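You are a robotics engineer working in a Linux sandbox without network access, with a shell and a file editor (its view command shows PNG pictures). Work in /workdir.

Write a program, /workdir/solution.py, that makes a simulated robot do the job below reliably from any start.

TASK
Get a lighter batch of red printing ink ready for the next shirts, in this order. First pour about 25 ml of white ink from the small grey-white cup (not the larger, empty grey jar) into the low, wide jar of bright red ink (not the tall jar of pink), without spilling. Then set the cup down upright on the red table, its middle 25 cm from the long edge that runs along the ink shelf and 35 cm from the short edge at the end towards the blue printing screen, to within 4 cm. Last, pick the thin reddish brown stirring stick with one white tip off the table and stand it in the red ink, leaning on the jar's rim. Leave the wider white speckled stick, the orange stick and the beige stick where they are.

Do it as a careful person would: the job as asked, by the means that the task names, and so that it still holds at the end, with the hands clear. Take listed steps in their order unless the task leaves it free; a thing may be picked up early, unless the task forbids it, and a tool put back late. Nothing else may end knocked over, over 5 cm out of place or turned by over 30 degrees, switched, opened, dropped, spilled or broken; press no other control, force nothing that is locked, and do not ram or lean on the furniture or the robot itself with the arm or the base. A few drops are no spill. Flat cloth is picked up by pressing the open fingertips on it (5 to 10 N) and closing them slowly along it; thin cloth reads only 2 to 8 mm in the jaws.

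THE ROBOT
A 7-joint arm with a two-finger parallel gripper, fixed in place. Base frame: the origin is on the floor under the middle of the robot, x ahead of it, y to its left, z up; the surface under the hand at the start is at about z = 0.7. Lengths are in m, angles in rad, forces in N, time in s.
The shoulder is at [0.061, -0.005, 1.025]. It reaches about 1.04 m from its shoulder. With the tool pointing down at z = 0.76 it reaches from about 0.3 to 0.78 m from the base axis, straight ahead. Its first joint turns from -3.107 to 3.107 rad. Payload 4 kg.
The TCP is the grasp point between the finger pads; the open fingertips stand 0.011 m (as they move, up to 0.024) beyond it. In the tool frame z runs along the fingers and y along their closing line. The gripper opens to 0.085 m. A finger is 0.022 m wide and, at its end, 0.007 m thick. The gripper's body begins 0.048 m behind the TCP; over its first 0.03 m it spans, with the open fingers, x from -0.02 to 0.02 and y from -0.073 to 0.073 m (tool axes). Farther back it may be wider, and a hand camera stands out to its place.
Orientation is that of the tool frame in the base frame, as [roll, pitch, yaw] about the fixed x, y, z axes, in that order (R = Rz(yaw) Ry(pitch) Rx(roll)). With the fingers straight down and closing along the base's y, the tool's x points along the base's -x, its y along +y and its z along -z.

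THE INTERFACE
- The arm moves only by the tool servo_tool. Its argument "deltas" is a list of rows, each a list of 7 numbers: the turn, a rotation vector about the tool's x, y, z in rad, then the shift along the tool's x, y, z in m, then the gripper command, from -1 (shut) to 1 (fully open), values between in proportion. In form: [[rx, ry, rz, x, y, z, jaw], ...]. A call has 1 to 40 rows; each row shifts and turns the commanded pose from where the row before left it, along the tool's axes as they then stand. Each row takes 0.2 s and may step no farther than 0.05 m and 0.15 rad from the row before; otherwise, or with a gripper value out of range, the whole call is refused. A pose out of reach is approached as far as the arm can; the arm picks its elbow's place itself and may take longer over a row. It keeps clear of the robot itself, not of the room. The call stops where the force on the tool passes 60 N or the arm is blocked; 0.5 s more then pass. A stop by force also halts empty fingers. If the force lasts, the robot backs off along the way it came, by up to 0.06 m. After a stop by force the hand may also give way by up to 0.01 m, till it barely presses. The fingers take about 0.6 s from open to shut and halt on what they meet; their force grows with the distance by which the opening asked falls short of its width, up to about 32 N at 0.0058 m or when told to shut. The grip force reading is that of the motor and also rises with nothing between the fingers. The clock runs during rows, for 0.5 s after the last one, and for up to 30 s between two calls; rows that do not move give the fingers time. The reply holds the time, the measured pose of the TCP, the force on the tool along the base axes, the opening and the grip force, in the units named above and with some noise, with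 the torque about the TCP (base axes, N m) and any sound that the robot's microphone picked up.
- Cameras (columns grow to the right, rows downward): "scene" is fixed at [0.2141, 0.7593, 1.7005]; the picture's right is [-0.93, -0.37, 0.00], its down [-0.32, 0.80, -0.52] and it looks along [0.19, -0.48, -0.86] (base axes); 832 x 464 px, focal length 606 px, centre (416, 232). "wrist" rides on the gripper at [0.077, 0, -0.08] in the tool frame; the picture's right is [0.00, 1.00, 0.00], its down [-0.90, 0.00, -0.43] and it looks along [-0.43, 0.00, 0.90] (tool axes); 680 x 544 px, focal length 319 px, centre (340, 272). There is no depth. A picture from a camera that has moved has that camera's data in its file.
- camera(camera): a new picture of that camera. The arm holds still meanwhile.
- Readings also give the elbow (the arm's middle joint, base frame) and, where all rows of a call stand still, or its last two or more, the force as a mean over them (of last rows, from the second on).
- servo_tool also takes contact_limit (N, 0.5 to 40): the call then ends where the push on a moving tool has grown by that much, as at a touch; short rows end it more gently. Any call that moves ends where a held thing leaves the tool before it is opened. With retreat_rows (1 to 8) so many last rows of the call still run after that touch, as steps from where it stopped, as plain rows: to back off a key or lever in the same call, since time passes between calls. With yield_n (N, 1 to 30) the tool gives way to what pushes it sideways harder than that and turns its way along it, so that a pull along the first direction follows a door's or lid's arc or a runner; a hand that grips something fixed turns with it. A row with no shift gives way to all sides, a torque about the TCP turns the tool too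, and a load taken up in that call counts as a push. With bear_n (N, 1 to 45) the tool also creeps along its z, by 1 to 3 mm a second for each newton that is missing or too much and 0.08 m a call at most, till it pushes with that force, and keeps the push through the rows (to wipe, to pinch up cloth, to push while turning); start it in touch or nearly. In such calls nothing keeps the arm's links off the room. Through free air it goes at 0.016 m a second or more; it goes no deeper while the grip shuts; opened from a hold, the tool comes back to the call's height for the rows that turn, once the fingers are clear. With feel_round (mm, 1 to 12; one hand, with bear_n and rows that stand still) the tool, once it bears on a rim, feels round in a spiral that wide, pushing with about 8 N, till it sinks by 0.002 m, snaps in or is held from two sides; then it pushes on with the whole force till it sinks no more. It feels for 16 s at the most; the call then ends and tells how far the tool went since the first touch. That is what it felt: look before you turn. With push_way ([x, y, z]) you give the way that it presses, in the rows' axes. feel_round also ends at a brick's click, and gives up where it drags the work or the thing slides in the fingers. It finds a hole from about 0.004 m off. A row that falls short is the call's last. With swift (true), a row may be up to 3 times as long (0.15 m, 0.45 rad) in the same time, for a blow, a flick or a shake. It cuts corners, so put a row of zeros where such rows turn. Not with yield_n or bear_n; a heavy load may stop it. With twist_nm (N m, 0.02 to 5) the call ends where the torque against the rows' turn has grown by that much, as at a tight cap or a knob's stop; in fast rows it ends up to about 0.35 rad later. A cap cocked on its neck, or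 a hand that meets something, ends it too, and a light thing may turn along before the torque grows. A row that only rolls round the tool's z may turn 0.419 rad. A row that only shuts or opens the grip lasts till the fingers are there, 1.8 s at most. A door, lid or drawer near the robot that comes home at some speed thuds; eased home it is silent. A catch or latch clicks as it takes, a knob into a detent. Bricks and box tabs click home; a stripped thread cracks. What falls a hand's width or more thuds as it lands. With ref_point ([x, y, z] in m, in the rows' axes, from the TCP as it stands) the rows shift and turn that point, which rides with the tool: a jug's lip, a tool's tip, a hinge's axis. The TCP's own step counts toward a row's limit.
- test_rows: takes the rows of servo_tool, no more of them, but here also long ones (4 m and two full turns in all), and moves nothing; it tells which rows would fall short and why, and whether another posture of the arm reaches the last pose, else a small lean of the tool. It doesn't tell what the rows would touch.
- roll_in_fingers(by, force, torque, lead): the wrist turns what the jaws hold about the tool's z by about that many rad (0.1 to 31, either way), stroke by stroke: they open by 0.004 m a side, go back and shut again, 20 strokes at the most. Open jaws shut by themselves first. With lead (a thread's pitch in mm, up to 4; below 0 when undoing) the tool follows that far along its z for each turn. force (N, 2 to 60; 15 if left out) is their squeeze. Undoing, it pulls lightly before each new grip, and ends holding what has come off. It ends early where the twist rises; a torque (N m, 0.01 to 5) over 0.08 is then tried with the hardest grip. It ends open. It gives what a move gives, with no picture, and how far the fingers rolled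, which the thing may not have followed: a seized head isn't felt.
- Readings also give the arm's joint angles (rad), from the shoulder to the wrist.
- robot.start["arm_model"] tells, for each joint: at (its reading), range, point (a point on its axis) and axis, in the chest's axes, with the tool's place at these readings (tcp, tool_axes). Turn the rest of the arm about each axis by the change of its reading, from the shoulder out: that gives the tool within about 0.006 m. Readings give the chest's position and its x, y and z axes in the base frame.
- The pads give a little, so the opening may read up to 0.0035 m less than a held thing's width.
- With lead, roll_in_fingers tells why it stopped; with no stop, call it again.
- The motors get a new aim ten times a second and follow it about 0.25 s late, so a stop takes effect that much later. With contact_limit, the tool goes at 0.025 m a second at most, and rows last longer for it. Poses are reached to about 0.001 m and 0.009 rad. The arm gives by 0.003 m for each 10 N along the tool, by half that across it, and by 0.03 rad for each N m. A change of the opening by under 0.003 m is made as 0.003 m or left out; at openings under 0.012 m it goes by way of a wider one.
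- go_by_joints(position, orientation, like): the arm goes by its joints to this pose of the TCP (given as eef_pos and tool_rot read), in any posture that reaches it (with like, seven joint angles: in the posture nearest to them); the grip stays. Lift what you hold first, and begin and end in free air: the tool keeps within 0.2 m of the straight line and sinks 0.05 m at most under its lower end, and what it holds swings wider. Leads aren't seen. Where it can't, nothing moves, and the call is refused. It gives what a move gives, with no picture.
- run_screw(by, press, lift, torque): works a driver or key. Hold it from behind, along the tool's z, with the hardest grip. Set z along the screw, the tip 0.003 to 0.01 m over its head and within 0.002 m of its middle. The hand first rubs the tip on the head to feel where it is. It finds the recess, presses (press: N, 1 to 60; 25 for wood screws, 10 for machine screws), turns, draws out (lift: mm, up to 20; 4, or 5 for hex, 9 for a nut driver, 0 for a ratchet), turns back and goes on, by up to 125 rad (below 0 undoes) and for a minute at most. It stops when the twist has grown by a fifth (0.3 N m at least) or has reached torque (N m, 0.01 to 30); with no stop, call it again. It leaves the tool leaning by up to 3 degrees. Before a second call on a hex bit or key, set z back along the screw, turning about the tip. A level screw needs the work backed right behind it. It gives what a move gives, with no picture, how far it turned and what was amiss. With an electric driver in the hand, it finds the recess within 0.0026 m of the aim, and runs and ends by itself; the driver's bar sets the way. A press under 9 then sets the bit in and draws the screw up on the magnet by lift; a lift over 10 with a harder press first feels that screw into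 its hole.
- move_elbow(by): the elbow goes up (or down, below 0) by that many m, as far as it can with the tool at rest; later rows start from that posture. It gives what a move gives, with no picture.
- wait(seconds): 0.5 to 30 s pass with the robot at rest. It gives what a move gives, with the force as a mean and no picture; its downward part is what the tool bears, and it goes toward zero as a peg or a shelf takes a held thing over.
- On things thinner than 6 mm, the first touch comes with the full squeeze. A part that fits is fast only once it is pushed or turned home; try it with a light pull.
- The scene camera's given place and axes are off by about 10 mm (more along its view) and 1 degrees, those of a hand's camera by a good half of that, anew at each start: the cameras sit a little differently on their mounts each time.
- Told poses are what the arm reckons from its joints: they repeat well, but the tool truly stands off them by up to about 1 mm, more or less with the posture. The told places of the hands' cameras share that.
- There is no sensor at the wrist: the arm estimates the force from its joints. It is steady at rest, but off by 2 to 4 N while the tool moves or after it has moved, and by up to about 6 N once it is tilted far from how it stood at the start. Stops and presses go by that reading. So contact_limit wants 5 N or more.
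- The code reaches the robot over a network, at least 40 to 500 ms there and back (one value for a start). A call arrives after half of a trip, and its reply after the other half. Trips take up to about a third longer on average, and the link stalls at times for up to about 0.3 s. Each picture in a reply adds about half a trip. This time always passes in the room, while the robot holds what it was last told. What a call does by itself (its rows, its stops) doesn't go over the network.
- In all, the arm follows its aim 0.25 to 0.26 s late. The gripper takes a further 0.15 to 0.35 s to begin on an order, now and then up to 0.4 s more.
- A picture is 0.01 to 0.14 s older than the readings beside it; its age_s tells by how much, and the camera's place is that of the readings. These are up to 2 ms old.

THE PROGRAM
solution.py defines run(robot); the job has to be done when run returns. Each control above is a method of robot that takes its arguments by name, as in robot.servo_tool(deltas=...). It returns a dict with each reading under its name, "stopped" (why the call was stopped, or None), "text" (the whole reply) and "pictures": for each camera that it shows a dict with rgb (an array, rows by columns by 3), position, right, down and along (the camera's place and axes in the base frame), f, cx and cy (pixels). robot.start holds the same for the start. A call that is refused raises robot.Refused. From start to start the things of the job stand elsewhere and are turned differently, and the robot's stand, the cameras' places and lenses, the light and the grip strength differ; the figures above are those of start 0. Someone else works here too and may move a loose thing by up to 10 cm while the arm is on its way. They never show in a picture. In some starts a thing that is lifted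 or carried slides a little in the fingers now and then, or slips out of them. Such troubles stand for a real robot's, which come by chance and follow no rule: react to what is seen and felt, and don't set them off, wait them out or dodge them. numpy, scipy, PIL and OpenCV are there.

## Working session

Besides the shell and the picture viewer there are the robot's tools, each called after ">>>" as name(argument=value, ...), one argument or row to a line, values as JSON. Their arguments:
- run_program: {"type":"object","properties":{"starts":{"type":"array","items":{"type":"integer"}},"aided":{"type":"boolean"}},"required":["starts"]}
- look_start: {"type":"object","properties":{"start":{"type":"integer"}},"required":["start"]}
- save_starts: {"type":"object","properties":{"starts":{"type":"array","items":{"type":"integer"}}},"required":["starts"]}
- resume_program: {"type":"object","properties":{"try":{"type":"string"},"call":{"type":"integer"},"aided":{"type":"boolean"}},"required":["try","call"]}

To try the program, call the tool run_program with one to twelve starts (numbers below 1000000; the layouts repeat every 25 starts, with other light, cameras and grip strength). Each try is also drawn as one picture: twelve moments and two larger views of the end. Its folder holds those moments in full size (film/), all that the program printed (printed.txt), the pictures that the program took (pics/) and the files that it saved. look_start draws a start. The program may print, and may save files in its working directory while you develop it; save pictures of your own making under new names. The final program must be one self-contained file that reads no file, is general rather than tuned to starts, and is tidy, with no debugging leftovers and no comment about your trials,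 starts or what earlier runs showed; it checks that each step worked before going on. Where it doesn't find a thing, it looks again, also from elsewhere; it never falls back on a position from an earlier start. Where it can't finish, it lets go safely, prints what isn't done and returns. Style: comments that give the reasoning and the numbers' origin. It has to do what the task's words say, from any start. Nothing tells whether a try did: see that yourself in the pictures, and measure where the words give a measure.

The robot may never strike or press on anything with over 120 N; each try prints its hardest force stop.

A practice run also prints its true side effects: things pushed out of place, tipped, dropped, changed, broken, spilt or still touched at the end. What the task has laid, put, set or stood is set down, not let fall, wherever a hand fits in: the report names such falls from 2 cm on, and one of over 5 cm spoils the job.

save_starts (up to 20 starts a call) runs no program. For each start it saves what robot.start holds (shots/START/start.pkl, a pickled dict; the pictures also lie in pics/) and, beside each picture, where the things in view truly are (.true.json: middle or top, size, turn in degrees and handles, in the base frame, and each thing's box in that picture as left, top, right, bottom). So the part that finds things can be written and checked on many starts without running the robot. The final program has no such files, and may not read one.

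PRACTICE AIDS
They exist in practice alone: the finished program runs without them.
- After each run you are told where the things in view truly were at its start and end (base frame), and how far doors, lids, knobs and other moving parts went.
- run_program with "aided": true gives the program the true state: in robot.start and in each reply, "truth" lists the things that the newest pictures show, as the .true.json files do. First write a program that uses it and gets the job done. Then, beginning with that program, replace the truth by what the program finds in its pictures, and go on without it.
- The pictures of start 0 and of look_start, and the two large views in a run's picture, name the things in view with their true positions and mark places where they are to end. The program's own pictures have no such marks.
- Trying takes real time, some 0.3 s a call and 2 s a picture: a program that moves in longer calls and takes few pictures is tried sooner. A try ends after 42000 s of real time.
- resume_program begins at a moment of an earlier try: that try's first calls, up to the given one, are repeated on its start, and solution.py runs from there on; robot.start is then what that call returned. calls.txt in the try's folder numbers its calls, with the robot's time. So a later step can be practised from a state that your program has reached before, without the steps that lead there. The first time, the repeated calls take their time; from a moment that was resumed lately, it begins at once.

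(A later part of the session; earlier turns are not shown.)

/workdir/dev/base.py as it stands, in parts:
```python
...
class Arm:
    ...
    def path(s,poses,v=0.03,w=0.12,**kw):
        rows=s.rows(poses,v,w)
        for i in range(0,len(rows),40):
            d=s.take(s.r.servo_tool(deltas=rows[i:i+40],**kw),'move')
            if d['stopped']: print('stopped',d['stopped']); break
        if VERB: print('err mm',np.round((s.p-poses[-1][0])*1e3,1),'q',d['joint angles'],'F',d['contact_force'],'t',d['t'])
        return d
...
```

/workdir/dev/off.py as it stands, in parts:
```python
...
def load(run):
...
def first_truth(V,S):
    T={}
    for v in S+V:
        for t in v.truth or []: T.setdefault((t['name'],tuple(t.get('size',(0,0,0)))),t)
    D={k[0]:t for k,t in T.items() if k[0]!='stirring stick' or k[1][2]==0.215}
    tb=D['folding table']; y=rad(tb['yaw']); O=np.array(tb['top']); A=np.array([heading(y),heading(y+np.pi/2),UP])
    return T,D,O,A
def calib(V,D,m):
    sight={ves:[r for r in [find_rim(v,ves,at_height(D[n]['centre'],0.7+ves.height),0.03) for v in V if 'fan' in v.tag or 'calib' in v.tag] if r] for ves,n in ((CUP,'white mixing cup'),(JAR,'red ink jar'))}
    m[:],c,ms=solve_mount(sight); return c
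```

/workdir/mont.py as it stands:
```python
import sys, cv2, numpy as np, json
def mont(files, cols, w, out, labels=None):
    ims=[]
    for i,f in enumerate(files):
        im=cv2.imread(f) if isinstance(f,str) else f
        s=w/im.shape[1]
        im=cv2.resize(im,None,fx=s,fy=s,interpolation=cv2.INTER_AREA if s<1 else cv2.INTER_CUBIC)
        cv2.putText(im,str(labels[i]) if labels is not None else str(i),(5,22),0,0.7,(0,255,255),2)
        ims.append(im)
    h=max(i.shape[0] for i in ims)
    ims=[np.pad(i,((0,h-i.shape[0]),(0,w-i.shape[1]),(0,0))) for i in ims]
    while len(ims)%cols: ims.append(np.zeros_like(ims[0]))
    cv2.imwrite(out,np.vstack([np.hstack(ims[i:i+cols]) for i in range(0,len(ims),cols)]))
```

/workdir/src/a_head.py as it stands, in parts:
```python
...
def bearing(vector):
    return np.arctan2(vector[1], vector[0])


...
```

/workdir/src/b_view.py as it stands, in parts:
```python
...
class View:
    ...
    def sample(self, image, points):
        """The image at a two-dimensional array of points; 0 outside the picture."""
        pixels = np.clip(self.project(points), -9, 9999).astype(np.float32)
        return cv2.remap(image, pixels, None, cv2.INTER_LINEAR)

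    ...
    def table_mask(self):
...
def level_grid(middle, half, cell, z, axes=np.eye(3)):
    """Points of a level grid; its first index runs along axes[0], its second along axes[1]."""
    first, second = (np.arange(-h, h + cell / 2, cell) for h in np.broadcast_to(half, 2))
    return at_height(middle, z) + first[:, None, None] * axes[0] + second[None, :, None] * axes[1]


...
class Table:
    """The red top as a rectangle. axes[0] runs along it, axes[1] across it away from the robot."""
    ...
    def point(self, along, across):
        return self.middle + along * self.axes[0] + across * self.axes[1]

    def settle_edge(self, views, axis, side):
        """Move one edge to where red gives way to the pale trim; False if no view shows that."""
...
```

>>> run_program(
  starts=[0,2,3,4,5,6,7,8,9,10,11,12],
  aided=true,
)

```text
start 0: the program ran to its end; ended at 55 s after 25 calls; force stops 0; side effects: none; picture: runs/009_start0/film.png
truly, at the start (base frame, m): white mixing cup middle [0.32, 0.492, 0.747], turned 142.0 degrees; red ink jar middle [0.452, 0.381, 0.743], turned 81.0 degrees; folding table top [0.474, 0.262, 0.7], turned -45.0 degrees; stirring stick middle [0.546, 0.037, 0.702], turned -45.0 degrees; red jar top [0.452, 0.381, 0.704], turned 81.0 degrees
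truly, at the end (base frame, m): white mixing cup middle [0.32, 0.492, 0.747], turned 142.0 degrees; red ink jar middle [0.452, 0.381, 0.743], turned 81.0 degrees; folding table top [0.474, 0.262, 0.7], turned -45.0 degrees; stirring stick middle [0.546, 0.037, 0.702], turned -45.0 degrees; red jar top [0.452, 0.381, 0.704], turned 81.0 degrees; stirring stick middle [0.775, 0.342, 0.757], turned -86.0 degrees; blue jar middle [0.737, 0.448, 0.778], turned -45.0 degrees; stirring stick middle [0.637, 0.507, 0.811], turned 179.0 degrees; oil pouch middle [0.809, 0.127, 0.802], turned -45.0 degrees; yellow mixing cup middle [0.818, 0.346, 0.729], turned -45.0 degrees; green jar middle [0.636, 0.491, 0.78], turned -45.0 degrees; orange jar middle [0.951, 0.256, 0.763], turned -45.0 degrees; pink jar middle [0.54, 0.549, 0.778], turned -45.0 degrees
[24.7] search (0.6s): ('cup', True, [-2.5, 1.2, 0.0])
[24.7] search (0.9s): ('red jar', True, [-0.6, 1.0, 0.0])
[31.8] see (0.0s): ('red jar', 7.1, [6.4, 1.0, 0.0])
[35.0] see (0.0s): ('red jar', 6.1, [1.7, 4.9, 0.0])
[38.2] see (0.0s): ('red jar', 6.1, [-3.8, 2.4, 0.0])
[42.8] see (0.0s): ('cup', 7.9, [5.3, 2.4, 0.0])
[46.1] see (0.0s): ('cup', 5.9, [-0.1, 4.8, 0.0])
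[49.3] see (0.0s): ('cup', 6.3, [-5.2, 1.2, 0.0])
[49.3] calibrate (0.5s): ('mount', [2.7, 3.1, 3.0], [-0.41, 0.16, -0.26], [0.5, -1.1, 0.0], [0.8, -1.1, 0.2])
[49.3] find_spot (0.3s): ('uv', [121.1, 142.7], 'half', [592.8, 308.7])
[54.9] map_room (0.3s): 13
end at 54.9 calls 26

start 2: the program ran to its end; ended at 55 s after 25 calls; force stops 0; side effects: none; picture: runs/009_start2/film.png
truly, at the start (base frame, m): white mixing cup middle [0.414, 0.419, 0.747], turned 52.0 degrees; red ink jar middle [0.624, 0.405, 0.743], turned -70.0 degrees; folding table top [0.58, 0.297, 0.7], turned -45.0 degrees; stirring stick middle [0.652, 0.073, 0.702], turned -45.0 degrees; sponge middle [0.274, 0.394, 0.718]; paper sheet middle [0.292, 0.394, 0.7], its own corners [[0.202, 0.314, 0.7], [0.352, 0.29, 0.7], [0.381, 0.474, 0.7], [0.231, 0.498, 0.7]], 100% lying open
truly, at the end (base frame, m): white mixing cup middle [0.414, 0.419, 0.747], turned 52.0 degrees; red ink jar middle [0.624, 0.405, 0.743], turned -70.0 degrees; folding table top [0.58, 0.297, 0.7], turned -45.0 degrees; stirring stick middle [0.652, 0.073, 0.702], turned -45.0 degrees; pink jar middle [0.646, 0.584, 0.778], turned -45.0 degrees; empty grey jar middle [0.444, 0.678, 0.766], turned -45.0 degrees; stirring stick middle [0.743, 0.542, 0.811], turned 179.0 degrees; green jar middle [0.742, 0.526, 0.78], turned -45.0 degrees; spray head middle [0.275, 0.856, 0.788], turned -45.0 degrees
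[26.6] search (0.5s): ('cup', True, [1.9, 2.7, 0.0])
[26.6] search (0.8s): ('red jar', True, [5.3, 1.6, 0.0])
[29.6] see (0.0s): ('red jar', None, [5.3, 1.6, 0.0])
[37.1] see (0.0s): ('red jar', 4.1, [1.6, -0.1, 0.0])
[39.9] see (0.0s): ('red jar', 0.4, [1.2, 0.1, 0.0])
[44.2] see (0.0s): ('cup', 4.2, [2.1, -1.6, 0.0])
[47.2] see (0.0s): ('cup', 0.5, [1.9, -1.1, 0.0])
[50.0] see (0.0s): ('cup', 0.8, [1.2, -0.9, 0.0])
[50.0] calibrate (0.5s): ('mount', [-1.4, 1.9, 10.9], [-0.4, 0.23, -0.38], [1.5, -1.5, 1.2], [1.3, -0.8, 0.9])
Stopped: the table's edges cannot be made out. Not done: pouring the white ink, setting the cup down, standing the stick in the ink.
end at 54.4 calls 26

start 3: the program ran to its end; ended at 50 s after 25 calls; force stops 0; side effects: none; picture: runs/009_start3/film.png
truly, at the start (base frame, m): white mixing cup middle [0.348, -0.009, 0.747], turned -161.0 degrees; red ink jar middle [0.506, -0.102, 0.743], turned -138.0 degrees; folding table top [0.47, -0.15, 0.7], turned -90.0 degrees; stirring stick middle [0.362, -0.36, 0.702], turned -90.0 degrees; open mixing tub middle [0.39, 0.325, 0.748], turned -90.0 degrees; sponge middle [0.322, 0.135, 0.718]; empty grey jar middle [0.643, 0.215, 0.766], turned -90.0 degrees; paper sheet middle [0.335, 0.122, 0.7], its own corners [[0.215, 0.129, 0.7], [0.304, 0.006, 0.7], [0.455, 0.115, 0.7], [0.366, 0.238, 0.7]], 100% lying open; spray head middle [0.65, 0.46, 0.788], turned -90.0 degrees; flat stick middle [0.314, 0.368, 0.702], turned 1.0 degrees
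truly, at the end (base frame, m): white mixing cup middle [0.348, -0.009, 0.747], turned -161.0 degrees; red ink jar middle [0.506, -0.102, 0.743], turned -138.0 degrees; folding table top [0.47, -0.15, 0.7], turned -90.0 degrees; stirring stick middle [0.362, -0.36, 0.702], turned -90.0 degrees; oil pouch middle [0.612, -0.483, 0.802], turned -90.0 degrees
[22.3] search (0.6s): ('cup', True, [2.0, -4.0, 0.0])
[22.3] search (0.8s): ('red jar', True, [3.0, -2.0, 0.0])
[27.9] see (0.0s): ('red jar', 2.4, [2.6, 0.4, 0.0])
[30.9] see (0.0s): ('red jar', 3.4, [-0.8, 0.7, 0.0])
[33.8] see (0.0s): ('red jar', 3.1, [-2.5, -1.8, 0.0])
[39.1] see (0.0s): ('cup', 4.6, [2.0, 0.6, 0.0])
[41.9] see (0.0s): ('cup', 1.4, [0.6, 1.0, 0.0])
[43.2] see (0.0s): ('cup', 0.0, [0.6, 1.0, 0.0])
[43.2] calibrate (0.5s): ('mount', [0.4, -2.5, 1.9], [-0.23, 0.39, -0.21], [0.4, -2.3, 0.3], [0.5, -2.5, 0.4])
Stopped: the table's edges cannot be made out. Not done: pouring the white ink, setting the cup down, standing the stick in the ink.
end at 49.4 calls 26

start 4: the program ran to its end; ended at 61 s after 27 calls; force stops 0; side effects: none; picture: runs/009_start4/film.png
truly, at the start (base frame, m): white mixing cup middle [0.566, 0.543, 0.747], turned 36.0 degrees; red ink jar middle [0.68, 0.412, 0.743], turned 73.0 degrees; folding table top [0.615, 0.332, 0.7], turned -45.0 degrees; stirring stick middle [0.688, 0.108, 0.702], turned -45.0 degrees
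truly, at the end (base frame, m): white mixing cup middle [0.566, 0.543, 0.747], turned 36.0 degrees; red ink jar middle [0.68, 0.412, 0.743], turned 73.0 degrees; folding table top [0.615, 0.332, 0.7], turned -45.0 degrees; stirring stick middle [0.688, 0.108, 0.702], turned -45.0 degrees; red jar top [0.68, 0.412, 0.704], turned 73.0 degrees; stirring stick middle [0.917, 0.413, 0.757], turned -86.0 degrees; blue jar middle [0.879, 0.518, 0.778], turned -45.0 degrees; stirring stick middle [0.778, 0.577, 0.811], turned 179.0 degrees; oil pouch middle [0.951, 0.197, 0.802], turned -45.0 degrees; green jar middle [0.778, 0.561, 0.78], turned -45.0 degrees; yellow mixing cup middle [0.96, 0.416, 0.729], turned -45.0 degrees; pink jar middle [0.682, 0.619, 0.778], turned -45.0 degrees; orange jar middle [1.092, 0.326, 0.763], turned -45.0 degrees
truly, parts that move: sprayer trigger turns from 0 (shut) to 20 (open) degrees: -0 at the start, -0 to -0 on the way, -0 at the end
[23.6] search (0.5s): ('cup', True, [1.7, 7.5, 0.0])
[23.6] search (0.7s): ('red jar', True, [3.9, 4.5, 0.0])
[32.2] see (0.0s): ('red jar', 1.6, [2.8, 3.4, 0.0])
[35.9] see (0.0s): ('red jar', 4.2, [-1.3, 3.9, 0.0])
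[38.8] see (0.0s): ('red jar', 3.7, [-4.5, 2.0, 0.0])
[43.3] see (0.0s): ('cup', 3.5, [1.3, 4.0, 0.0])
[46.3] see (0.0s): ('cup', 3.8, [-2.4, 4.5, 0.0])
[49.2] see (0.0s): ('cup', 4.5, [-5.8, 1.6, 0.0])
[49.2] calibrate (0.5s): ('mount', [6.5, 1.5, 2.2], [-0.29, -0.42, 0.18], [-1.4, 0.1, 1.3], [-1.0, -0.5, 1.4])
[56.1] find_spot (0.4s): ('uv', [118.4, 142.2], 'half', [593.6, 308.9])
[60.9] map_room (0.3s): 14
end at 60.9 calls 28

start 5: the program ran to its end; ended at 52 s after 25 calls; force stops 0; side effects: none; picture: runs/009_start5/film.png
truly, at the start (base frame, m): white mixing cup middle [0.268, 0.329, 0.747], turned -146.0 degrees; red ink jar middle [0.447, 0.421, 0.743], turned 35.0 degrees; folding table top [0.403, 0.332, 0.7], turned -45.0 degrees; stirring stick middle [0.476, 0.108, 0.702], turned -45.0 degrees; sponge middle [0.097, 0.429, 0.718]; paper sheet middle [0.115, 0.429, 0.7], its own corners [[0.026, 0.349, 0.7], [0.176, 0.325, 0.7], [0.205, 0.509, 0.7], [0.055, 0.533, 0.7]], 100% lying open; pink jar middle [0.47, 0.619, 0.778], turned -45.0 degrees; empty grey jar middle [0.267, 0.713, 0.766], turned -45.0 degrees; open mixing tub middle [0.011, 0.612, 0.748], turned -45.0 degrees; stirring stick middle [0.566, 0.577, 0.811], turned 179.0 degrees
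truly, at the end (base frame, m): white mixing cup middle [0.268, 0.329, 0.747], turned -146.0 degrees; red ink jar middle [0.447, 0.421, 0.743], turned 35.0 degrees; folding table top [0.403, 0.332, 0.7], turned -45.0 degrees; stirring stick middle [0.476, 0.108, 0.702], turned -45.0 degrees; red jar top [0.447, 0.421, 0.704], turned 35.0 degrees; stirring stick middle [0.704, 0.413, 0.757], turned -86.0 degrees; blue jar middle [0.667, 0.518, 0.778], turned -45.0 degrees; stirring stick middle [0.566, 0.577, 0.811], turned 179.0 degrees; yellow mixing cup middle [0.747, 0.416, 0.729], turned -45.0 degrees; oil pouch middle [0.739, 0.197, 0.802], turned -45.0 degrees; green jar middle [0.566, 0.561, 0.78], turned -45.0 degrees; orange jar middle [0.88, 0.326, 0.763], turned -45.0 degrees; pink jar middle [0.47, 0.619, 0.778], turned -45.0 degrees
[23.9] search (0.5s): ('cup', True, [-0.8, 1.5, 0.0])
[23.9] search (0.7s): ('red jar', True, [-1.6, 4.2, 0.0])
[30.7] see (0.0s): ('red jar', 4.3, [2.7, 4.3, 0.0])
[33.4] see (0.0s): ('red jar', 3.0, [-0.3, 4.4, 0.0])
[36.2] see (0.0s): ('red jar', 3.5, [-2.6, 1.7, 0.0])
[41.1] see (0.0s): ('cup', 3.9, [2.3, 3.8, 0.0])
[44.0] see (0.0s): ('cup', 3.0, [-0.7, 3.8, 0.0])
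[47.0] see (0.0s): ('cup', 3.5, [-2.1, 0.6, 0.0])
[47.0] calibrate (0.5s): ('mount', [1.0, -0.2, -4.1], [-0.04, 0.48, 0.27], [1.0, 0.9, 0.7], [0.9, 1.5, 0.9])
[47.0] find_spot (0.3s): ('uv', [118.4, 141.3], 'half', [592.6, 309.0])
[51.4] map_room (0.3s): 13
end at 51.4 calls 26

start 6: the program ran to its end; ended at 52 s after 25 calls; force stops 0; side effects: none; picture: runs/009_start6/film.png
truly, at the start (base frame, m): white mixing cup middle [0.592, 0.132, 0.747], turned -8.0 degrees; red ink jar middle [0.498, -0.067, 0.743], turned 147.0 degrees; folding table top [0.47, -0.1, 0.7], turned -90.0 degrees; stirring stick middle [0.362, -0.31, 0.702], turned -90.0 degrees; red jar top [0.498, -0.067, 0.704], turned 147.0 degrees; oil pouch middle [0.612, -0.433, 0.802], turned -90.0 degrees; stirring stick middle [0.74, -0.256, 0.757], turned -131.0 degrees
truly, at the end (base frame, m): white mixing cup middle [0.592, 0.132, 0.747], turned -8.0 degrees; red ink jar middle [0.498, -0.067, 0.743], turned 147.0 degrees; stirring stick middle [0.362, -0.31, 0.702], turned -90.0 degrees; red jar top [0.498, -0.067, 0.704], turned 147.0 degrees; oil pouch middle [0.612, -0.433, 0.802], turned -90.0 degrees; stirring stick middle [0.74, -0.256, 0.757], turned -131.0 degrees; blue jar middle [0.788, -0.155, 0.778], turned -90.0 degrees; yellow mixing cup middle [0.773, -0.284, 0.729], turned -90.0 degrees; stirring stick middle [0.758, -0.043, 0.811], turned 134.0 degrees; orange jar middle [0.803, -0.442, 0.763], turned -90.0 degrees; green jar middle [0.747, -0.053, 0.78], turned -90.0 degrees
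[22.7] search (0.6s): ('cup', True, [-4.0, -6.0, 0.0])
[22.7] search (0.8s): ('red jar', True, [-1.0, 2.0, 0.0])
[29.5] see (0.0s): ('red jar', 7.2, [-7.2, 5.7, 0.0])
[32.6] see (0.0s): ('red jar', 8.1, [-8.8, -2.3, 0.0])
[35.8] see (0.0s): ('red jar', 7.4, [-3.5, -7.5, 0.0])
[40.2] see (0.0s): ('cup', 10.3, [-8.2, 3.4, 0.0])
[43.3] see (0.0s): ('cup', 8.1, [-7.4, -4.7, 0.0])
[46.4] see (0.0s): ('cup', 7.7, [-0.6, -8.3, 0.0])
[46.4] calibrate (0.5s): ('mount', [-1.9, -3.5, 1.3], [0.53, -0.17, 0.1], [-1.1, -0.2, 1.4], [-1.6, -0.0, 1.8])
Stopped: the table's edges cannot be made out. Not done: pouring the white ink, setting the cup down, standing the stick in the ink.
end at 52.0 calls 26

start 7: the program ran to its end; ended at 73 s after 35 calls; force stops 0; side effects: none; picture: runs/009_start7/film.png
truly, at the start (base frame, m): white mixing cup middle [0.345, 0.389, 0.747], turned 46.0 degrees; red ink jar middle [0.524, 0.346, 0.743], turned 64.0 degrees; folding table top [0.474, 0.262, 0.7], turned -45.0 degrees; stirring stick middle [0.546, 0.037, 0.702], turned -45.0 degrees
truly, at the end (base frame, m): white mixing cup middle [0.345, 0.389, 0.747], turned 46.0 degrees; red ink jar middle [0.524, 0.346, 0.743], turned 64.0 degrees; folding table top [0.474, 0.262, 0.7], turned -45.0 degrees; stirring stick middle [0.546, 0.037, 0.702], turned -45.0 degrees; red jar top [0.524, 0.346, 0.704], turned 64.0 degrees; stirring stick middle [0.775, 0.342, 0.757], turned -86.0 degrees; blue jar middle [0.737, 0.448, 0.778], turned -45.0 degrees; oil pouch middle [0.809, 0.127, 0.802], turned -45.0 degrees; stirring stick middle [0.637, 0.507, 0.811], turned 179.0 degrees; yellow mixing cup middle [0.818, 0.346, 0.729], turned -45.0 degrees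; green jar middle [0.636, 0.491, 0.78], turned -45.0 degrees; orange jar middle [0.951, 0.256, 0.763], turned -45.0 degrees; pink jar middle [0.54, 0.549, 0.778], turned -45.0 degrees
truly, parts that move: sprayer trigger turns from 0 (shut) to 20 (open) degrees: -0 at the start, -0 to -0 on the way, -0 at the end
[25.8] search (0.5s): ('cup', True, [5.4, 0.5, 0.0])
[25.8] search (0.8s): ('red jar', True, [11.0, 3.5, 0.0])
[29.4] see (0.0s): ('red jar', None, [11.0, 3.5, 0.0])
[32.0] see (0.0s): ('red jar', None, [11.0, 3.5, 0.0])
[50.7] search (0.7s): ('red jar', True, [13.7, -2.2, 0.0])
[56.7] see (0.0s): ('red jar', 8.9, [5.9, 2.1, 0.0])
[61.2] see (0.0s): ('cup', 8.2, [-0.3, -5.3, 0.0])
[64.3] see (0.0s): ('cup', 6.6, [5.7, -2.5, 0.0])
[67.2] see (0.0s): ('cup', 5.8, [5.6, 3.2, 0.0])
[67.2] calibrate (1.3s): ('mount', [-4.6, 2.7, 11.7], [-0.32, -0.42, -0.72], [0.5, 0.4, 0.2], [0.7, 0.6, 0.4])
[67.2] find_spot (0.4s): ('uv', [120.6, 140.1], 'half', [593.9, 309.6])
[72.1] map_room (0.5s): 18
end at 72.1 calls 36

start 8: the program ran to its end; ended at 60 s after 25 calls; force stops 0; side effects: none; picture: runs/009_start8/film.png
truly, at the start (base frame, m): white mixing cup middle [0.365, 0.2, 0.747], turned -40.0 degrees; red ink jar middle [0.498, 0.359, 0.743], turned 22.0 degrees; folding table top [0.474, 0.262, 0.7], turned -45.0 degrees; stirring stick middle [0.546, 0.037, 0.702], turned -45.0 degrees; red jar top [0.498, 0.359, 0.704], turned 22.0 degrees
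truly, at the end (base frame, m): white mixing cup middle [0.365, 0.2, 0.747], turned -40.0 degrees; red ink jar middle [0.498, 0.359, 0.743], turned 22.0 degrees; folding table top [0.474, 0.262, 0.7], turned -45.0 degrees; stirring stick middle [0.546, 0.037, 0.702], turned -45.0 degrees; red jar top [0.498, 0.359, 0.704], turned 22.0 degrees; pink jar middle [0.54, 0.549, 0.778], turned -45.0 degrees; stirring stick middle [0.637, 0.507, 0.811], turned 179.0 degrees; empty grey jar middle [0.338, 0.642, 0.766], turned -45.0 degrees; green jar middle [0.636, 0.491, 0.78], turned -45.0 degrees; spray head middle [0.169, 0.821, 0.788], turned -45.0 degrees
[24.3] search (0.5s): ('cup', True, [2.5, 1.3, 0.0])
[24.3] search (0.8s): ('red jar', True, [1.0, 1.0, 0.0])
[27.7] see (0.0s): ('red jar', None, [1.0, 1.0, 0.0])
[36.0] see (0.0s): ('red jar', 7.6, [-4.0, -4.8, 0.0])
[39.4] see (0.0s): ('red jar', 6.2, [2.2, -5.2, 0.0])
[46.0] see (0.0s): ('cup', 9.4, [-6.8, 2.3, 0.0])
[49.8] see (0.0s): ('cup', 6.6, [-4.3, -3.8, 0.0])
[53.1] see (0.0s): ('cup', 6.4, [2.0, -4.7, 0.0])
[53.1] calibrate (0.5s): ('mount', [1.0, -5.8, 3.9], [-0.18, -0.62, 0.12], [-0.4, 1.1, -0.8], [-0.6, 0.5, 0.4])
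Stopped: the table's edges cannot be made out. Not done: pouring the white ink, setting the cup down, standing the stick in the ink.
end at 59.0 calls 26

start 9: the program ran to its end; ended at 51 s after 25 calls; force stops 0; side effects: none; picture: runs/009_start9/film.png
truly, at the start (base frame, m): white mixing cup middle [0.346, 0.564, 0.747], turned -133.0 degrees; red ink jar middle [0.423, 0.457, 0.743], turned -147.0 degrees; folding table top [0.368, 0.368, 0.7], turned -45.0 degrees; stirring stick middle [0.44, 0.143, 0.702], turned -45.0 degrees; oil pouch middle [0.703, 0.233, 0.802], turned -45.0 degrees
truly, at the end (base frame, m): white mixing cup middle [0.346, 0.564, 0.747], turned -133.0 degrees; red ink jar middle [0.423, 0.457, 0.743], turned -147.0 degrees; folding table top [0.368, 0.368, 0.7], turned -45.0 degrees; stirring stick middle [0.44, 0.143, 0.702], turned -45.0 degrees; pink jar middle [0.434, 0.655, 0.778], turned -45.0 degrees; stirring stick middle [0.531, 0.613, 0.811], turned 179.0 degrees; green jar middle [0.53, 0.597, 0.78], turned -45.0 degrees; empty grey jar middle [0.232, 0.748, 0.766], turned -45.0 degrees; blue jar middle [0.631, 0.554, 0.778], turned -45.0 degrees
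[24.9] search (0.6s): ('cup', True, [-3.4, 1.5, 0.0])
[24.9] search (0.9s): ('red jar', True, [-1.2, -0.4, 0.0])
[28.5] see (0.0s): ('red jar', 15.5, [-16.0, 4.4, 0.0])
[30.6] see (0.0s): ('red jar', 1.7, [-14.5, 5.3, 0.0])
[35.4] see (0.0s): ('red jar', 10.7, [-3.8, 4.2, 0.0])
[40.1] see (0.0s): ('cup', 10.9, [7.4, 2.7, 0.0])
[43.4] see (0.0s): ('cup', 6.1, [2.7, 6.5, 0.0])
[46.6] see (0.0s): ('cup', 6.3, [-3.2, 4.1, 0.0])
[46.6] calibrate (0.6s): ('mount', [1.7, 1.1, -15.5], [-0.04, 0.13, -0.3], [1.8, 0.2, -0.1], [1.1, -0.3, -0.6])
Stopped: the table's edges cannot be made out. Not done: pouring the white ink, setting the cup down, standing the stick in the ink.
end at 50.8 calls 26

start 10: the program ran to its end; ended at 51 s after 25 calls; force stops 0; side effects: none; picture: runs/009_start10/film.png
truly, at the start (base frame, m): white mixing cup middle [0.286, 0.52, 0.747], turned 152.0 degrees; red ink jar middle [0.462, 0.384, 0.743], turned -10.0 degrees; folding table top [0.474, 0.262, 0.7], turned -45.0 degrees; stirring stick middle [0.546, 0.037, 0.702], turned -45.0 degrees; red jar top [0.462, 0.384, 0.704], turned -10.0 degrees
truly, at the end (base frame, m): white mixing cup middle [0.286, 0.52, 0.747], turned 152.0 degrees; red ink jar middle [0.462, 0.384, 0.743], turned -10.0 degrees; folding table top [0.474, 0.262, 0.7], turned -45.0 degrees; stirring stick middle [0.546, 0.037, 0.702], turned -45.0 degrees; red jar top [0.462, 0.384, 0.704], turned -10.0 degrees; oil pouch middle [0.809, 0.127, 0.802], turned -45.0 degrees
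truly, parts that move: sprayer trigger turns from 0 (shut) to 20 (open) degrees: -0 at the start, -0 to -0 on the way, -0 at the end
[24.2] search (0.6s): ('cup', True, [-4.3, 6.8, 0.0])
[24.2] search (0.9s): ('red jar', True, [-3.3, -4.4, 0.0])
[27.4] see (0.0s): ('red jar', None, [-3.3, -4.4, 0.0])
[29.8] see (0.0s): ('red jar', 12.7, [-2.4, 8.2, 0.0])
[33.3] see (0.0s): ('red jar', 4.7, [-4.0, 3.8, 0.0])
[37.5] see (0.0s): ('cup', 11.2, [5.6, 1.6, 0.0])
[40.4] see (0.0s): ('cup', 5.6, [0.9, 4.6, 0.0])
[43.2] see (0.0s): ('cup', 6.0, [-4.6, 2.3, 0.0])
[43.2] calibrate (0.5s): ('mount', [-0.4, 9.8, -1.5], [0.79, 0.73, 0.63], [0.3, -1.1, 1.9], [-0.5, -0.8, 2.1])
Stopped: the table's edges cannot be made out. Not done: pouring the white ink, setting the cup down, standing the stick in the ink.
end at 50.8 calls 26

start 11: the program ran to its end; ended at 82 s after 35 calls; force stops 0; side effects: none; picture: runs/009_start11/film.png
truly, at the start (base frame, m): white mixing cup middle [0.322, 0.401, 0.747], turned -42.0 degrees; red ink jar middle [0.551, 0.42, 0.743], turned -83.0 degrees; folding table top [0.474, 0.333, 0.7], turned -45.0 degrees; stirring stick middle [0.546, 0.108, 0.702], turned -45.0 degrees; sponge middle [0.167, 0.429, 0.718]
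truly, at the end (base frame, m): white mixing cup middle [0.322, 0.401, 0.747], turned -42.0 degrees; red ink jar middle [0.551, 0.42, 0.743], turned -83.0 degrees; folding table top [0.474, 0.333, 0.7], turned -45.0 degrees; stirring stick middle [0.546, 0.108, 0.702], turned -45.0 degrees; spray head middle [0.169, 0.891, 0.788], turned -45.0 degrees; sprayer trigger middle [0.148, 0.913, 0.819], turned to -0.0 degrees (shut 0.0, open 20.0); spray bottle middle [0.176, 0.884, 0.757], turned -45.0 degrees; empty grey jar middle [0.338, 0.713, 0.766], turned -45.0 degrees
truly, parts that move: sprayer trigger turns from 0 (shut) to 20 (open) degrees: -0 at the start, -0 to -0 on the way, -0 at the end
[27.7] search (0.5s): ('cup', True, [1.2, 3.2, 0.0])
[27.7] search (0.8s): ('red jar', True, [5.7, -0.9, 0.0])
[31.5] see (0.0s): ('red jar', None, [5.7, -0.9, 0.0])
[34.2] see (0.0s): ('red jar', None, [5.7, -0.9, 0.0])
[55.2] search (0.6s): ('red jar', True, [4.3, -2.3, 0.0])
[61.7] see (0.0s): ('red jar', 2.5, [5.3, -4.6, 0.0])
[66.9] see (0.0s): ('cup', 7.7, [-4.4, -2.1, 0.0])
[70.5] see (0.0s): ('cup', 5.8, [0.4, -5.4, 0.0])
[74.1] see (0.0s): ('cup', 6.3, [6.0, -2.5, 0.0])
[74.1] calibrate (1.2s): ('mount', [-3.7, -5.7, 5.6], [-0.46, -0.09, -0.41], [0.6, 0.8, 0.6], [1.2, 0.4, 1.7])
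Stopped: the table's edges cannot be made out. Not done: pouring the white ink, setting the cup down, standing the stick in the ink.
end at 80.8 calls 36

start 12: the program ran to its end; ended at 47 s after 25 calls; force stops 0; side effects: none; picture: runs/009_start12/film.png
truly, at the start (base frame, m): white mixing cup middle [0.309, 0.576, 0.747], turned 134.0 degrees; red ink jar middle [0.457, 0.451, 0.743], turned 24.0 degrees; folding table top [0.403, 0.403, 0.7], turned -45.0 degrees; stirring stick middle [0.476, 0.179, 0.702], turned -45.0 degrees; red jar top [0.457, 0.451, 0.704], turned 24.0 degrees; sponge middle [0.097, 0.5, 0.718]; paper sheet middle [0.115, 0.5, 0.7], its own corners [[0.026, 0.42, 0.7], [0.176, 0.396, 0.7], [0.205, 0.58, 0.7], [0.055, 0.604, 0.7]], 100% lying open
truly, at the end (base frame, m): white mixing cup middle [0.309, 0.576, 0.747], turned 134.0 degrees; red ink jar middle [0.457, 0.451, 0.743], turned 24.0 degrees; folding table top [0.403, 0.403, 0.7], turned -45.0 degrees; stirring stick middle [0.476, 0.179, 0.702], turned -45.0 degrees; pink jar middle [0.47, 0.69, 0.778], turned -45.0 degrees; stirring stick middle [0.566, 0.648, 0.811], turned 179.0 degrees; empty grey jar middle [0.267, 0.783, 0.766], turned -45.0 degrees; green jar middle [0.566, 0.632, 0.78], turned -45.0 degrees; blue jar middle [0.667, 0.589, 0.778], turned -45.0 degrees
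[24.0] search (0.5s): ('cup', True, [-5.2, 3.4, 0.0])
[24.0] search (0.7s): ('red jar', True, [-4.7, 4.0, 0.0])
[26.7] see (0.0s): ('red jar', None, [-4.7, 4.0, 0.0])
[28.5] see (0.0s): ('red jar', 8.5, [-11.9, 8.5, 0.0])
[32.5] see (0.0s): ('red jar', 8.9, [-7.6, 0.8, 0.0])
[36.8] see (0.0s): ('cup', 7.3, [0.0, 8.5, 0.0])
[39.5] see (0.0s): ('cup', 6.6, [-6.1, 6.0, 0.0])
[42.3] see (0.0s): ('cup', 6.8, [-6.7, -0.8, 0.0])
[42.3] calibrate (0.6s): ('mount', [4.6, -1.5, -2.8], [-0.32, 0.49, 0.31], [-0.5, 2.1, 1.9], [-0.9, 2.1, 1.9])
Stopped: the table's edges cannot be made out. Not done: pouring the white ink, setting the cup down, standing the stick in the ink.
end at 46.4 calls 26
```

```bash
cd /workdir && python - <<'E'
import pickle,numpy as np,glob
for run in ['009_start2','009_start3','009_start7','009_start9','009_start11','009_start12']:
    L=pickle.load(open(f'runs/{run}/log.pkl','rb')); print(run)
    for t,d in L:
        if 'eef_pos' in d and t!='start':
            extra=[l for l in d['text'].split('\n') if not l.split(':')[0] in ('t','eef_pos','tool_rot','contact_force','wrist_torque','gripper_width','gripper_force','joint angles','elbow','chest position','chest axes',"joints allow a turn about the tool's z of",'mean force')]
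            if extra or run in('009_start7',): print('  ',t[-25:],d['t'],len(d['call'][1].get('deltas',[])),d['eef_pos'],d['joint angles'],d['elbow'],[e[:230] for e in extra],[k for k in d if k not in L[0][1] and k not in('call',"joints allow a turn about the tool's z of")])
E
```

```text
009_start2
   ey/calibrate/look_at/move 29.6 29 [0.0346, 0.514, 1.1665] [2.641, 0.019, 0.93, 1.682, 0.248, 0.805, -0.426] [0.052, 0.0129, 1.4451] ["out of reach, approached as far as the arm can: row 4 (row 4: the arm would meet the robot's body; short by 0.009 m and 0.035 rad)"] ['out of reach, approached as far as the arm can']
009_start3
   ey/calibrate/look_at/move 41.9 13 [0.3348, -0.0276, 0.9727] [-0.337, -0.237, -0.742, 2.524, 0.815, 0.588, -1.705] [-0.0391, 0.0269, 1.433] ['out of reach, approached as far as the arm can: row 7 (row 7: joint 4 at its end (1 is at the shoulder); short by 0.007 m and 0.087 rad)'] ['out of reach, approached as far as the arm can']
   ey/calibrate/look_at/move 43.2 17 [0.3349, -0.0278, 0.9725] [-0.337, -0.234, -0.742, 2.522, 0.813, 0.588, -1.703] [-0.0391, 0.0269, 1.433] ["out of reach, approached as far as the arm can: row 2 (row 2: the arm would meet the robot's body; short by 0.004 m and 0.105 rad)"] ['out of reach, approached as far as the arm can']
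009_start7
   un_code/_do/survey/unwind 9.4 0 [0.483, -0.0834, 1.1894] [-0.234, -0.197, -0.01, 1.805, -0.045, 0.834, 0.072] [-0.022, 0.014, 1.4368] [] []
   _do/survey/fan/move 10.4 2 [0.4851, -0.0692, 1.1905] [-0.222, -0.192, -0.031, 1.791, -0.044, 0.852, 0.061] [-0.02, 0.0121, 1.4381] [] []
   _do/survey/fan/move 13.2 9 [0.4624, 0.1594, 1.1904] [0.003, -0.199, -0.307, 1.792, -0.084, 0.836, 0.042] [-0.0249, -0.0059, 1.4369] [] []
   _do/survey/fan/move 16.0 9 [0.3414, 0.3531, 1.191] [0.209, -0.166, -0.607, 1.744, -0.087, 0.834, -0.014] [-0.0101, -0.0219, 1.4392] [] []
   _do/survey/fan/move 18.8 9 [0.1434, 0.4678, 1.191] [0.36, -0.117, -0.96, 1.677, -0.061, 0.84, -0.059] [0.012, -0.0269, 1.4418] [] []
   _do/survey/fan/move 25.8 9 [-0.0659, 0.4799, 1.1899] [2.754, -0.08, 0.787, 1.688, 0.284, 0.84, -0.36] [0.0903, -0.0039, 1.4449] ["out of reach, approached as far as the arm can: row 9 (row 9: the arm would meet the robot's body; short by 0.019 m and 0.035 rad)"] ['out of reach, approached as far as the arm can']
   ey/calibrate/look_at/move 29.4 28 [-0.0019, 0.5001, 1.1668] [2.833, -0.026, 1.004, 1.709, 0.321, 0.819, -0.487] [0.0678, 0.0059, 1.4461] ["out of reach, approached as far as the arm can: row 4 (row 4: the arm would meet the robot's body; short by 0.009 m and 0.035 rad)"] ['out of reach, approached as far as the arm can']
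   ey/calibrate/look_at/move 32.0 23 [0.1764, 0.5116, 1.1064] [2.309, 0.145, 1.033, 1.758, -0.087, 0.696, -0.077] [0.0221, 0.0549, 1.4401] ["out of reach, approached as far as the arm can: row 8 (row 8: the arm would meet the robot's body; short by 0.02 m and 0.035 rad)"] ['out of reach, approached as far as the arm can']
   ate/search_again/fan/move 39.7 10 [-0.0591, 0.4867, 1.1895] [0.447, 0.136, -1.583, 1.628, 0.431, 0.867, -0.463] [0.1111, 0.0109, 1.443] [] []
   ate/search_again/fan/move 42.5 9 [0.168, 0.4599, 1.1896] [-0.206, 0.274, -1.936, 1.691, 0.654, 0.96, -0.658] [0.163, -0.0361, 1.431] [] []
   ate/search_again/fan/move 45.2 9 [0.3586, 0.3327, 1.1909] [-0.658, 0.428, -2.101, 1.745, 0.864, 1.107, -0.829] [0.1851, -0.1159, 1.4097] [] []
   ate/search_again/fan/move 48.0 9 [0.4703, 0.1341, 1.1917] [-1.063, 0.586, -2.199, 1.773, 1.011, 1.271, -0.911] [0.1582, -0.207, 1.378] [] []
   ate/search_again/fan/move 50.7 9 [0.4801, -0.0947, 1.1914] [-1.449, 0.73, -2.265, 1.775, 1.133, 1.436, -0.951] [0.0779, -0.2771, 1.3421] [] []
   ey/calibrate/look_at/move 56.7 21 [0.5383, 0.3828, 0.9703] [-0.093, 1.269, -1.768, 1.299, 1.161, 1.377, 0.337] [0.4567, -0.05, 1.156] [] []
   ey/calibrate/look_at/move 61.2 17 [0.3885, 0.3815, 0.9726] [0.456, 0.778, -1.23, 1.63, 1.197, 1.531, -2.107] [0.3259, 0.1199, 1.3279] [] []
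   ey/calibrate/look_at/move 64.3 10 [0.3713, 0.413, 0.9731] [0.08, 0.887, -1.599, 1.883, 1.368, 1.189, -1.197] [0.3822, 0.0141, 1.2961] [] []
   ey/calibrate/look_at/move 67.2 10 [0.3381, 0.4237, 0.9737] [0.009, 1.243, -1.873, 1.702, 1.159, 1.319, 0.072] [0.456, -0.0099, 1.1661] [] []
   _do/survey/look_at/move 72.1 16 [0.7046, 0.2949, 0.9713] [-0.084, 1.127, -1.489, 1.192, 1.452, 1.295, -0.744] [0.4351, -0.0431, 1.2109] [] []
009_start9
   _do/survey/fan/move 24.9 9 [-0.0591, 0.4732, 1.1907] [2.862, -0.122, 0.852, 1.705, 0.372, 0.86, -0.435] [0.107, -0.0059, 1.4428] ["out of reach, approached as far as the arm can: row 5 (row 5: the arm would meet the robot's body; short by 0.009 m and 0.017 rad)"] ['out of reach, approached as far as the arm can']
   ey/calibrate/look_at/move 28.5 23 [-0.0045, 0.4929, 1.1648] [2.752, -0.035, 0.901, 1.716, 0.344, 0.836, -0.527] [0.0721, 0.0029, 1.445] ["out of reach, approached as far as the arm can: row 4 (row 4: the arm would meet the robot's body; short by 0.018 m and 0.07 rad)"] ['out of reach, approached as far as the arm can']
   ey/calibrate/look_at/move 30.6 18 [0.061, 0.5074, 1.134] [2.604, 0.037, 0.983, 1.752, 0.175, 0.749, -0.351] [0.047, 0.0181, 1.4449] ["out of reach, approached as far as the arm can: row 4 (row 4: the arm would meet the robot's body; short by 0.012 m and 0.017 rad)"] ['out of reach, approached as far as the arm can']
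009_start11
   _do/survey/fan/move 27.7 9 [-0.0661, 0.4718, 1.1915] [2.772, -0.105, 0.775, 1.698, 0.325, 0.857, -0.401] [0.1, -0.008, 1.444] ["out of reach, approached as far as the arm can: row 6 (row 6: the arm would meet the robot's body; short by 0.018 m and 0.035 rad)"] ['out of reach, approached as far as the arm can']
   ey/calibrate/look_at/move 31.5 28 [-0.02, 0.4932, 1.1732] [2.686, -0.04, 0.817, 1.702, 0.307, 0.829, -0.457] [0.074, 0.0011, 1.445] ["out of reach, approached as far as the arm can: row 4 (row 4: the arm would meet the robot's body; short by 0.025 m and 0.087 rad)"] ['out of reach, approached as far as the arm can']
   ey/calibrate/look_at/move 34.2 24 [0.066, 0.5117, 1.1432] [2.508, 0.031, 0.916, 1.731, 0.124, 0.752, -0.265] [0.0502, 0.017, 1.4449] ["out of reach, approached as far as the arm can: row 5 (row 5: the arm would meet the robot's body; short by 0.019 m and 0.035 rad)"] ['out of reach, approached as far as the arm can']
   ey/find_spot/look_at/move 80.8 19 [0.2759, 0.911, 1.0835] [1.337, 1.241, -1.478, 0.061, 1.548, 0.986, -0.103] [0.1621, 0.3829, 1.1669] ['out of reach, approached as far as the arm can: row 19 (row 19: joint 4 at its end (1 is at the shoulder); short by 0.022 m and 0.035 rad)'] ['out of reach, approached as far as the arm can']
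009_start12
   _do/survey/fan/move 24.0 9 [-0.0643, 0.4713, 1.1898] [2.749, -0.105, 0.754, 1.705, 0.328, 0.852, -0.396] [0.099, -0.009, 1.4442] ["out of reach, approached as far as the arm can: row 6 (row 6: the arm would meet the robot's body; short by 0.028 m and 0.052 rad)"] ['out of reach, approached as far as the arm can']
   ey/calibrate/look_at/move 26.7 23 [-0.0225, 0.4874, 1.1708] [2.669, -0.049, 0.778, 1.712, 0.33, 0.838, -0.485] [0.0781, -0.001, 1.445] ["out of reach, approached as far as the arm can: row 3 (row 3: the arm would meet the robot's body; short by 0.008 m and 0.035 rad)"] ['out of reach, approached as far as the arm can']
   ey/calibrate/look_at/move 28.5 20 [0.0643, 0.5091, 1.1348] [2.494, 0.035, 0.892, 1.749, 0.141, 0.742, -0.29] [0.049, 0.018, 1.4449] ["out of reach, approached as far as the arm can: row 5 (row 5: the arm would meet the robot's body; short by 0.019 m and 0.035 rad)"] ['out of reach, approached as far as the arm can']
```

```bash
cd /workdir && cat > t13.py <<'E'
import sys; sys.path.insert(0,'dev')
from off import *
from mont import mont
ims=[]
for s in (2,3,6,10):
    V,S,m=load(f'009_start{s}'); T,D,O,A=first_truth(V,S); c=calib(V,D,m)
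    tb=Table(V); f=lambda p: np.round(A@(p-O),3)[:2]
    print(s,f(tb.point(*tb.half)),f(tb.point(*-tb.half)),round(np.degrees(bearing(tb.axes[0])-bearing(A[0])),2),[tb.settle_edge(V,a,sd) for a,sd in((0,1),(1,1))])
    for v in V[2:5]:
        g=level_grid(O+np.array([-0.4,0.38,0])@A,(0.04,0.33),0.001,0.7,(-A[1],A[0]))
        im=v.sample(v.rgb,g)[...,::-1].astype(np.uint8).copy(); mk=v.sample(v.table_mask(),g)
        ims.append(np.vstack([im,np.repeat((mk*255).astype(np.uint8)[...,None],3,-1)]))
    v=V[3]; g=O+np.array([[-0.45,w,0] for w in np.arange(0.36,0.40,0.003)])@A; print(np.round(v.sample(v.rgb,g[None])[0]).astype(int).tolist())
mont(ims,3,660,'v/a.png')
E
python t13.py
```

```text
2 [0.455 0.576] [-0.725 -0.226] -0.0 [True, False]
[[89, 27, 20], [92, 30, 24], [86, 25, 21], [84, 23, 17], [85, 25, 19], [80, 28, 24], [98, 65, 61], [123, 109, 103], [121, 113, 107], [118, 113, 108], [84, 77, 73], [45, 35, 32], [46, 34, 30], [50, 38, 34]]
3 [0.557 0.392] [-0.727 -0.222] -0.0 [False, True]
[[104, 40, 33], [96, 30, 24], [96, 31, 25], [91, 28, 23], [88, 26, 21], [90, 29, 23], [92, 41, 35], [125, 95, 88], [138, 126, 120], [134, 128, 121], [132, 127, 120], [84, 78, 73], [41, 35, 30], [38, 34, 30]]
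6 [0.582 0.567] [-0.727 -0.227] -0.0 [False, False]
[[95, 31, 25], [93, 28, 22], [96, 31, 25], [92, 29, 23], [91, 28, 23], [91, 32, 26], [93, 47, 41], [117, 92, 85], [132, 122, 115], [131, 125, 117], [125, 119, 112], [80, 76, 70], [37, 34, 29], [36, 33, 28]]
10 [0.562 0.552] [-0.728 -0.225] -0.0 [False, False]
[[104, 32, 26], [103, 32, 24], [101, 32, 25], [98, 29, 22], [101, 33, 25], [100, 34, 27], [97, 44, 39], [121, 92, 87], [143, 128, 122], [140, 130, 123], [128, 118, 112], [78, 70, 63], [63, 56, 49], [66, 59, 53]]
```

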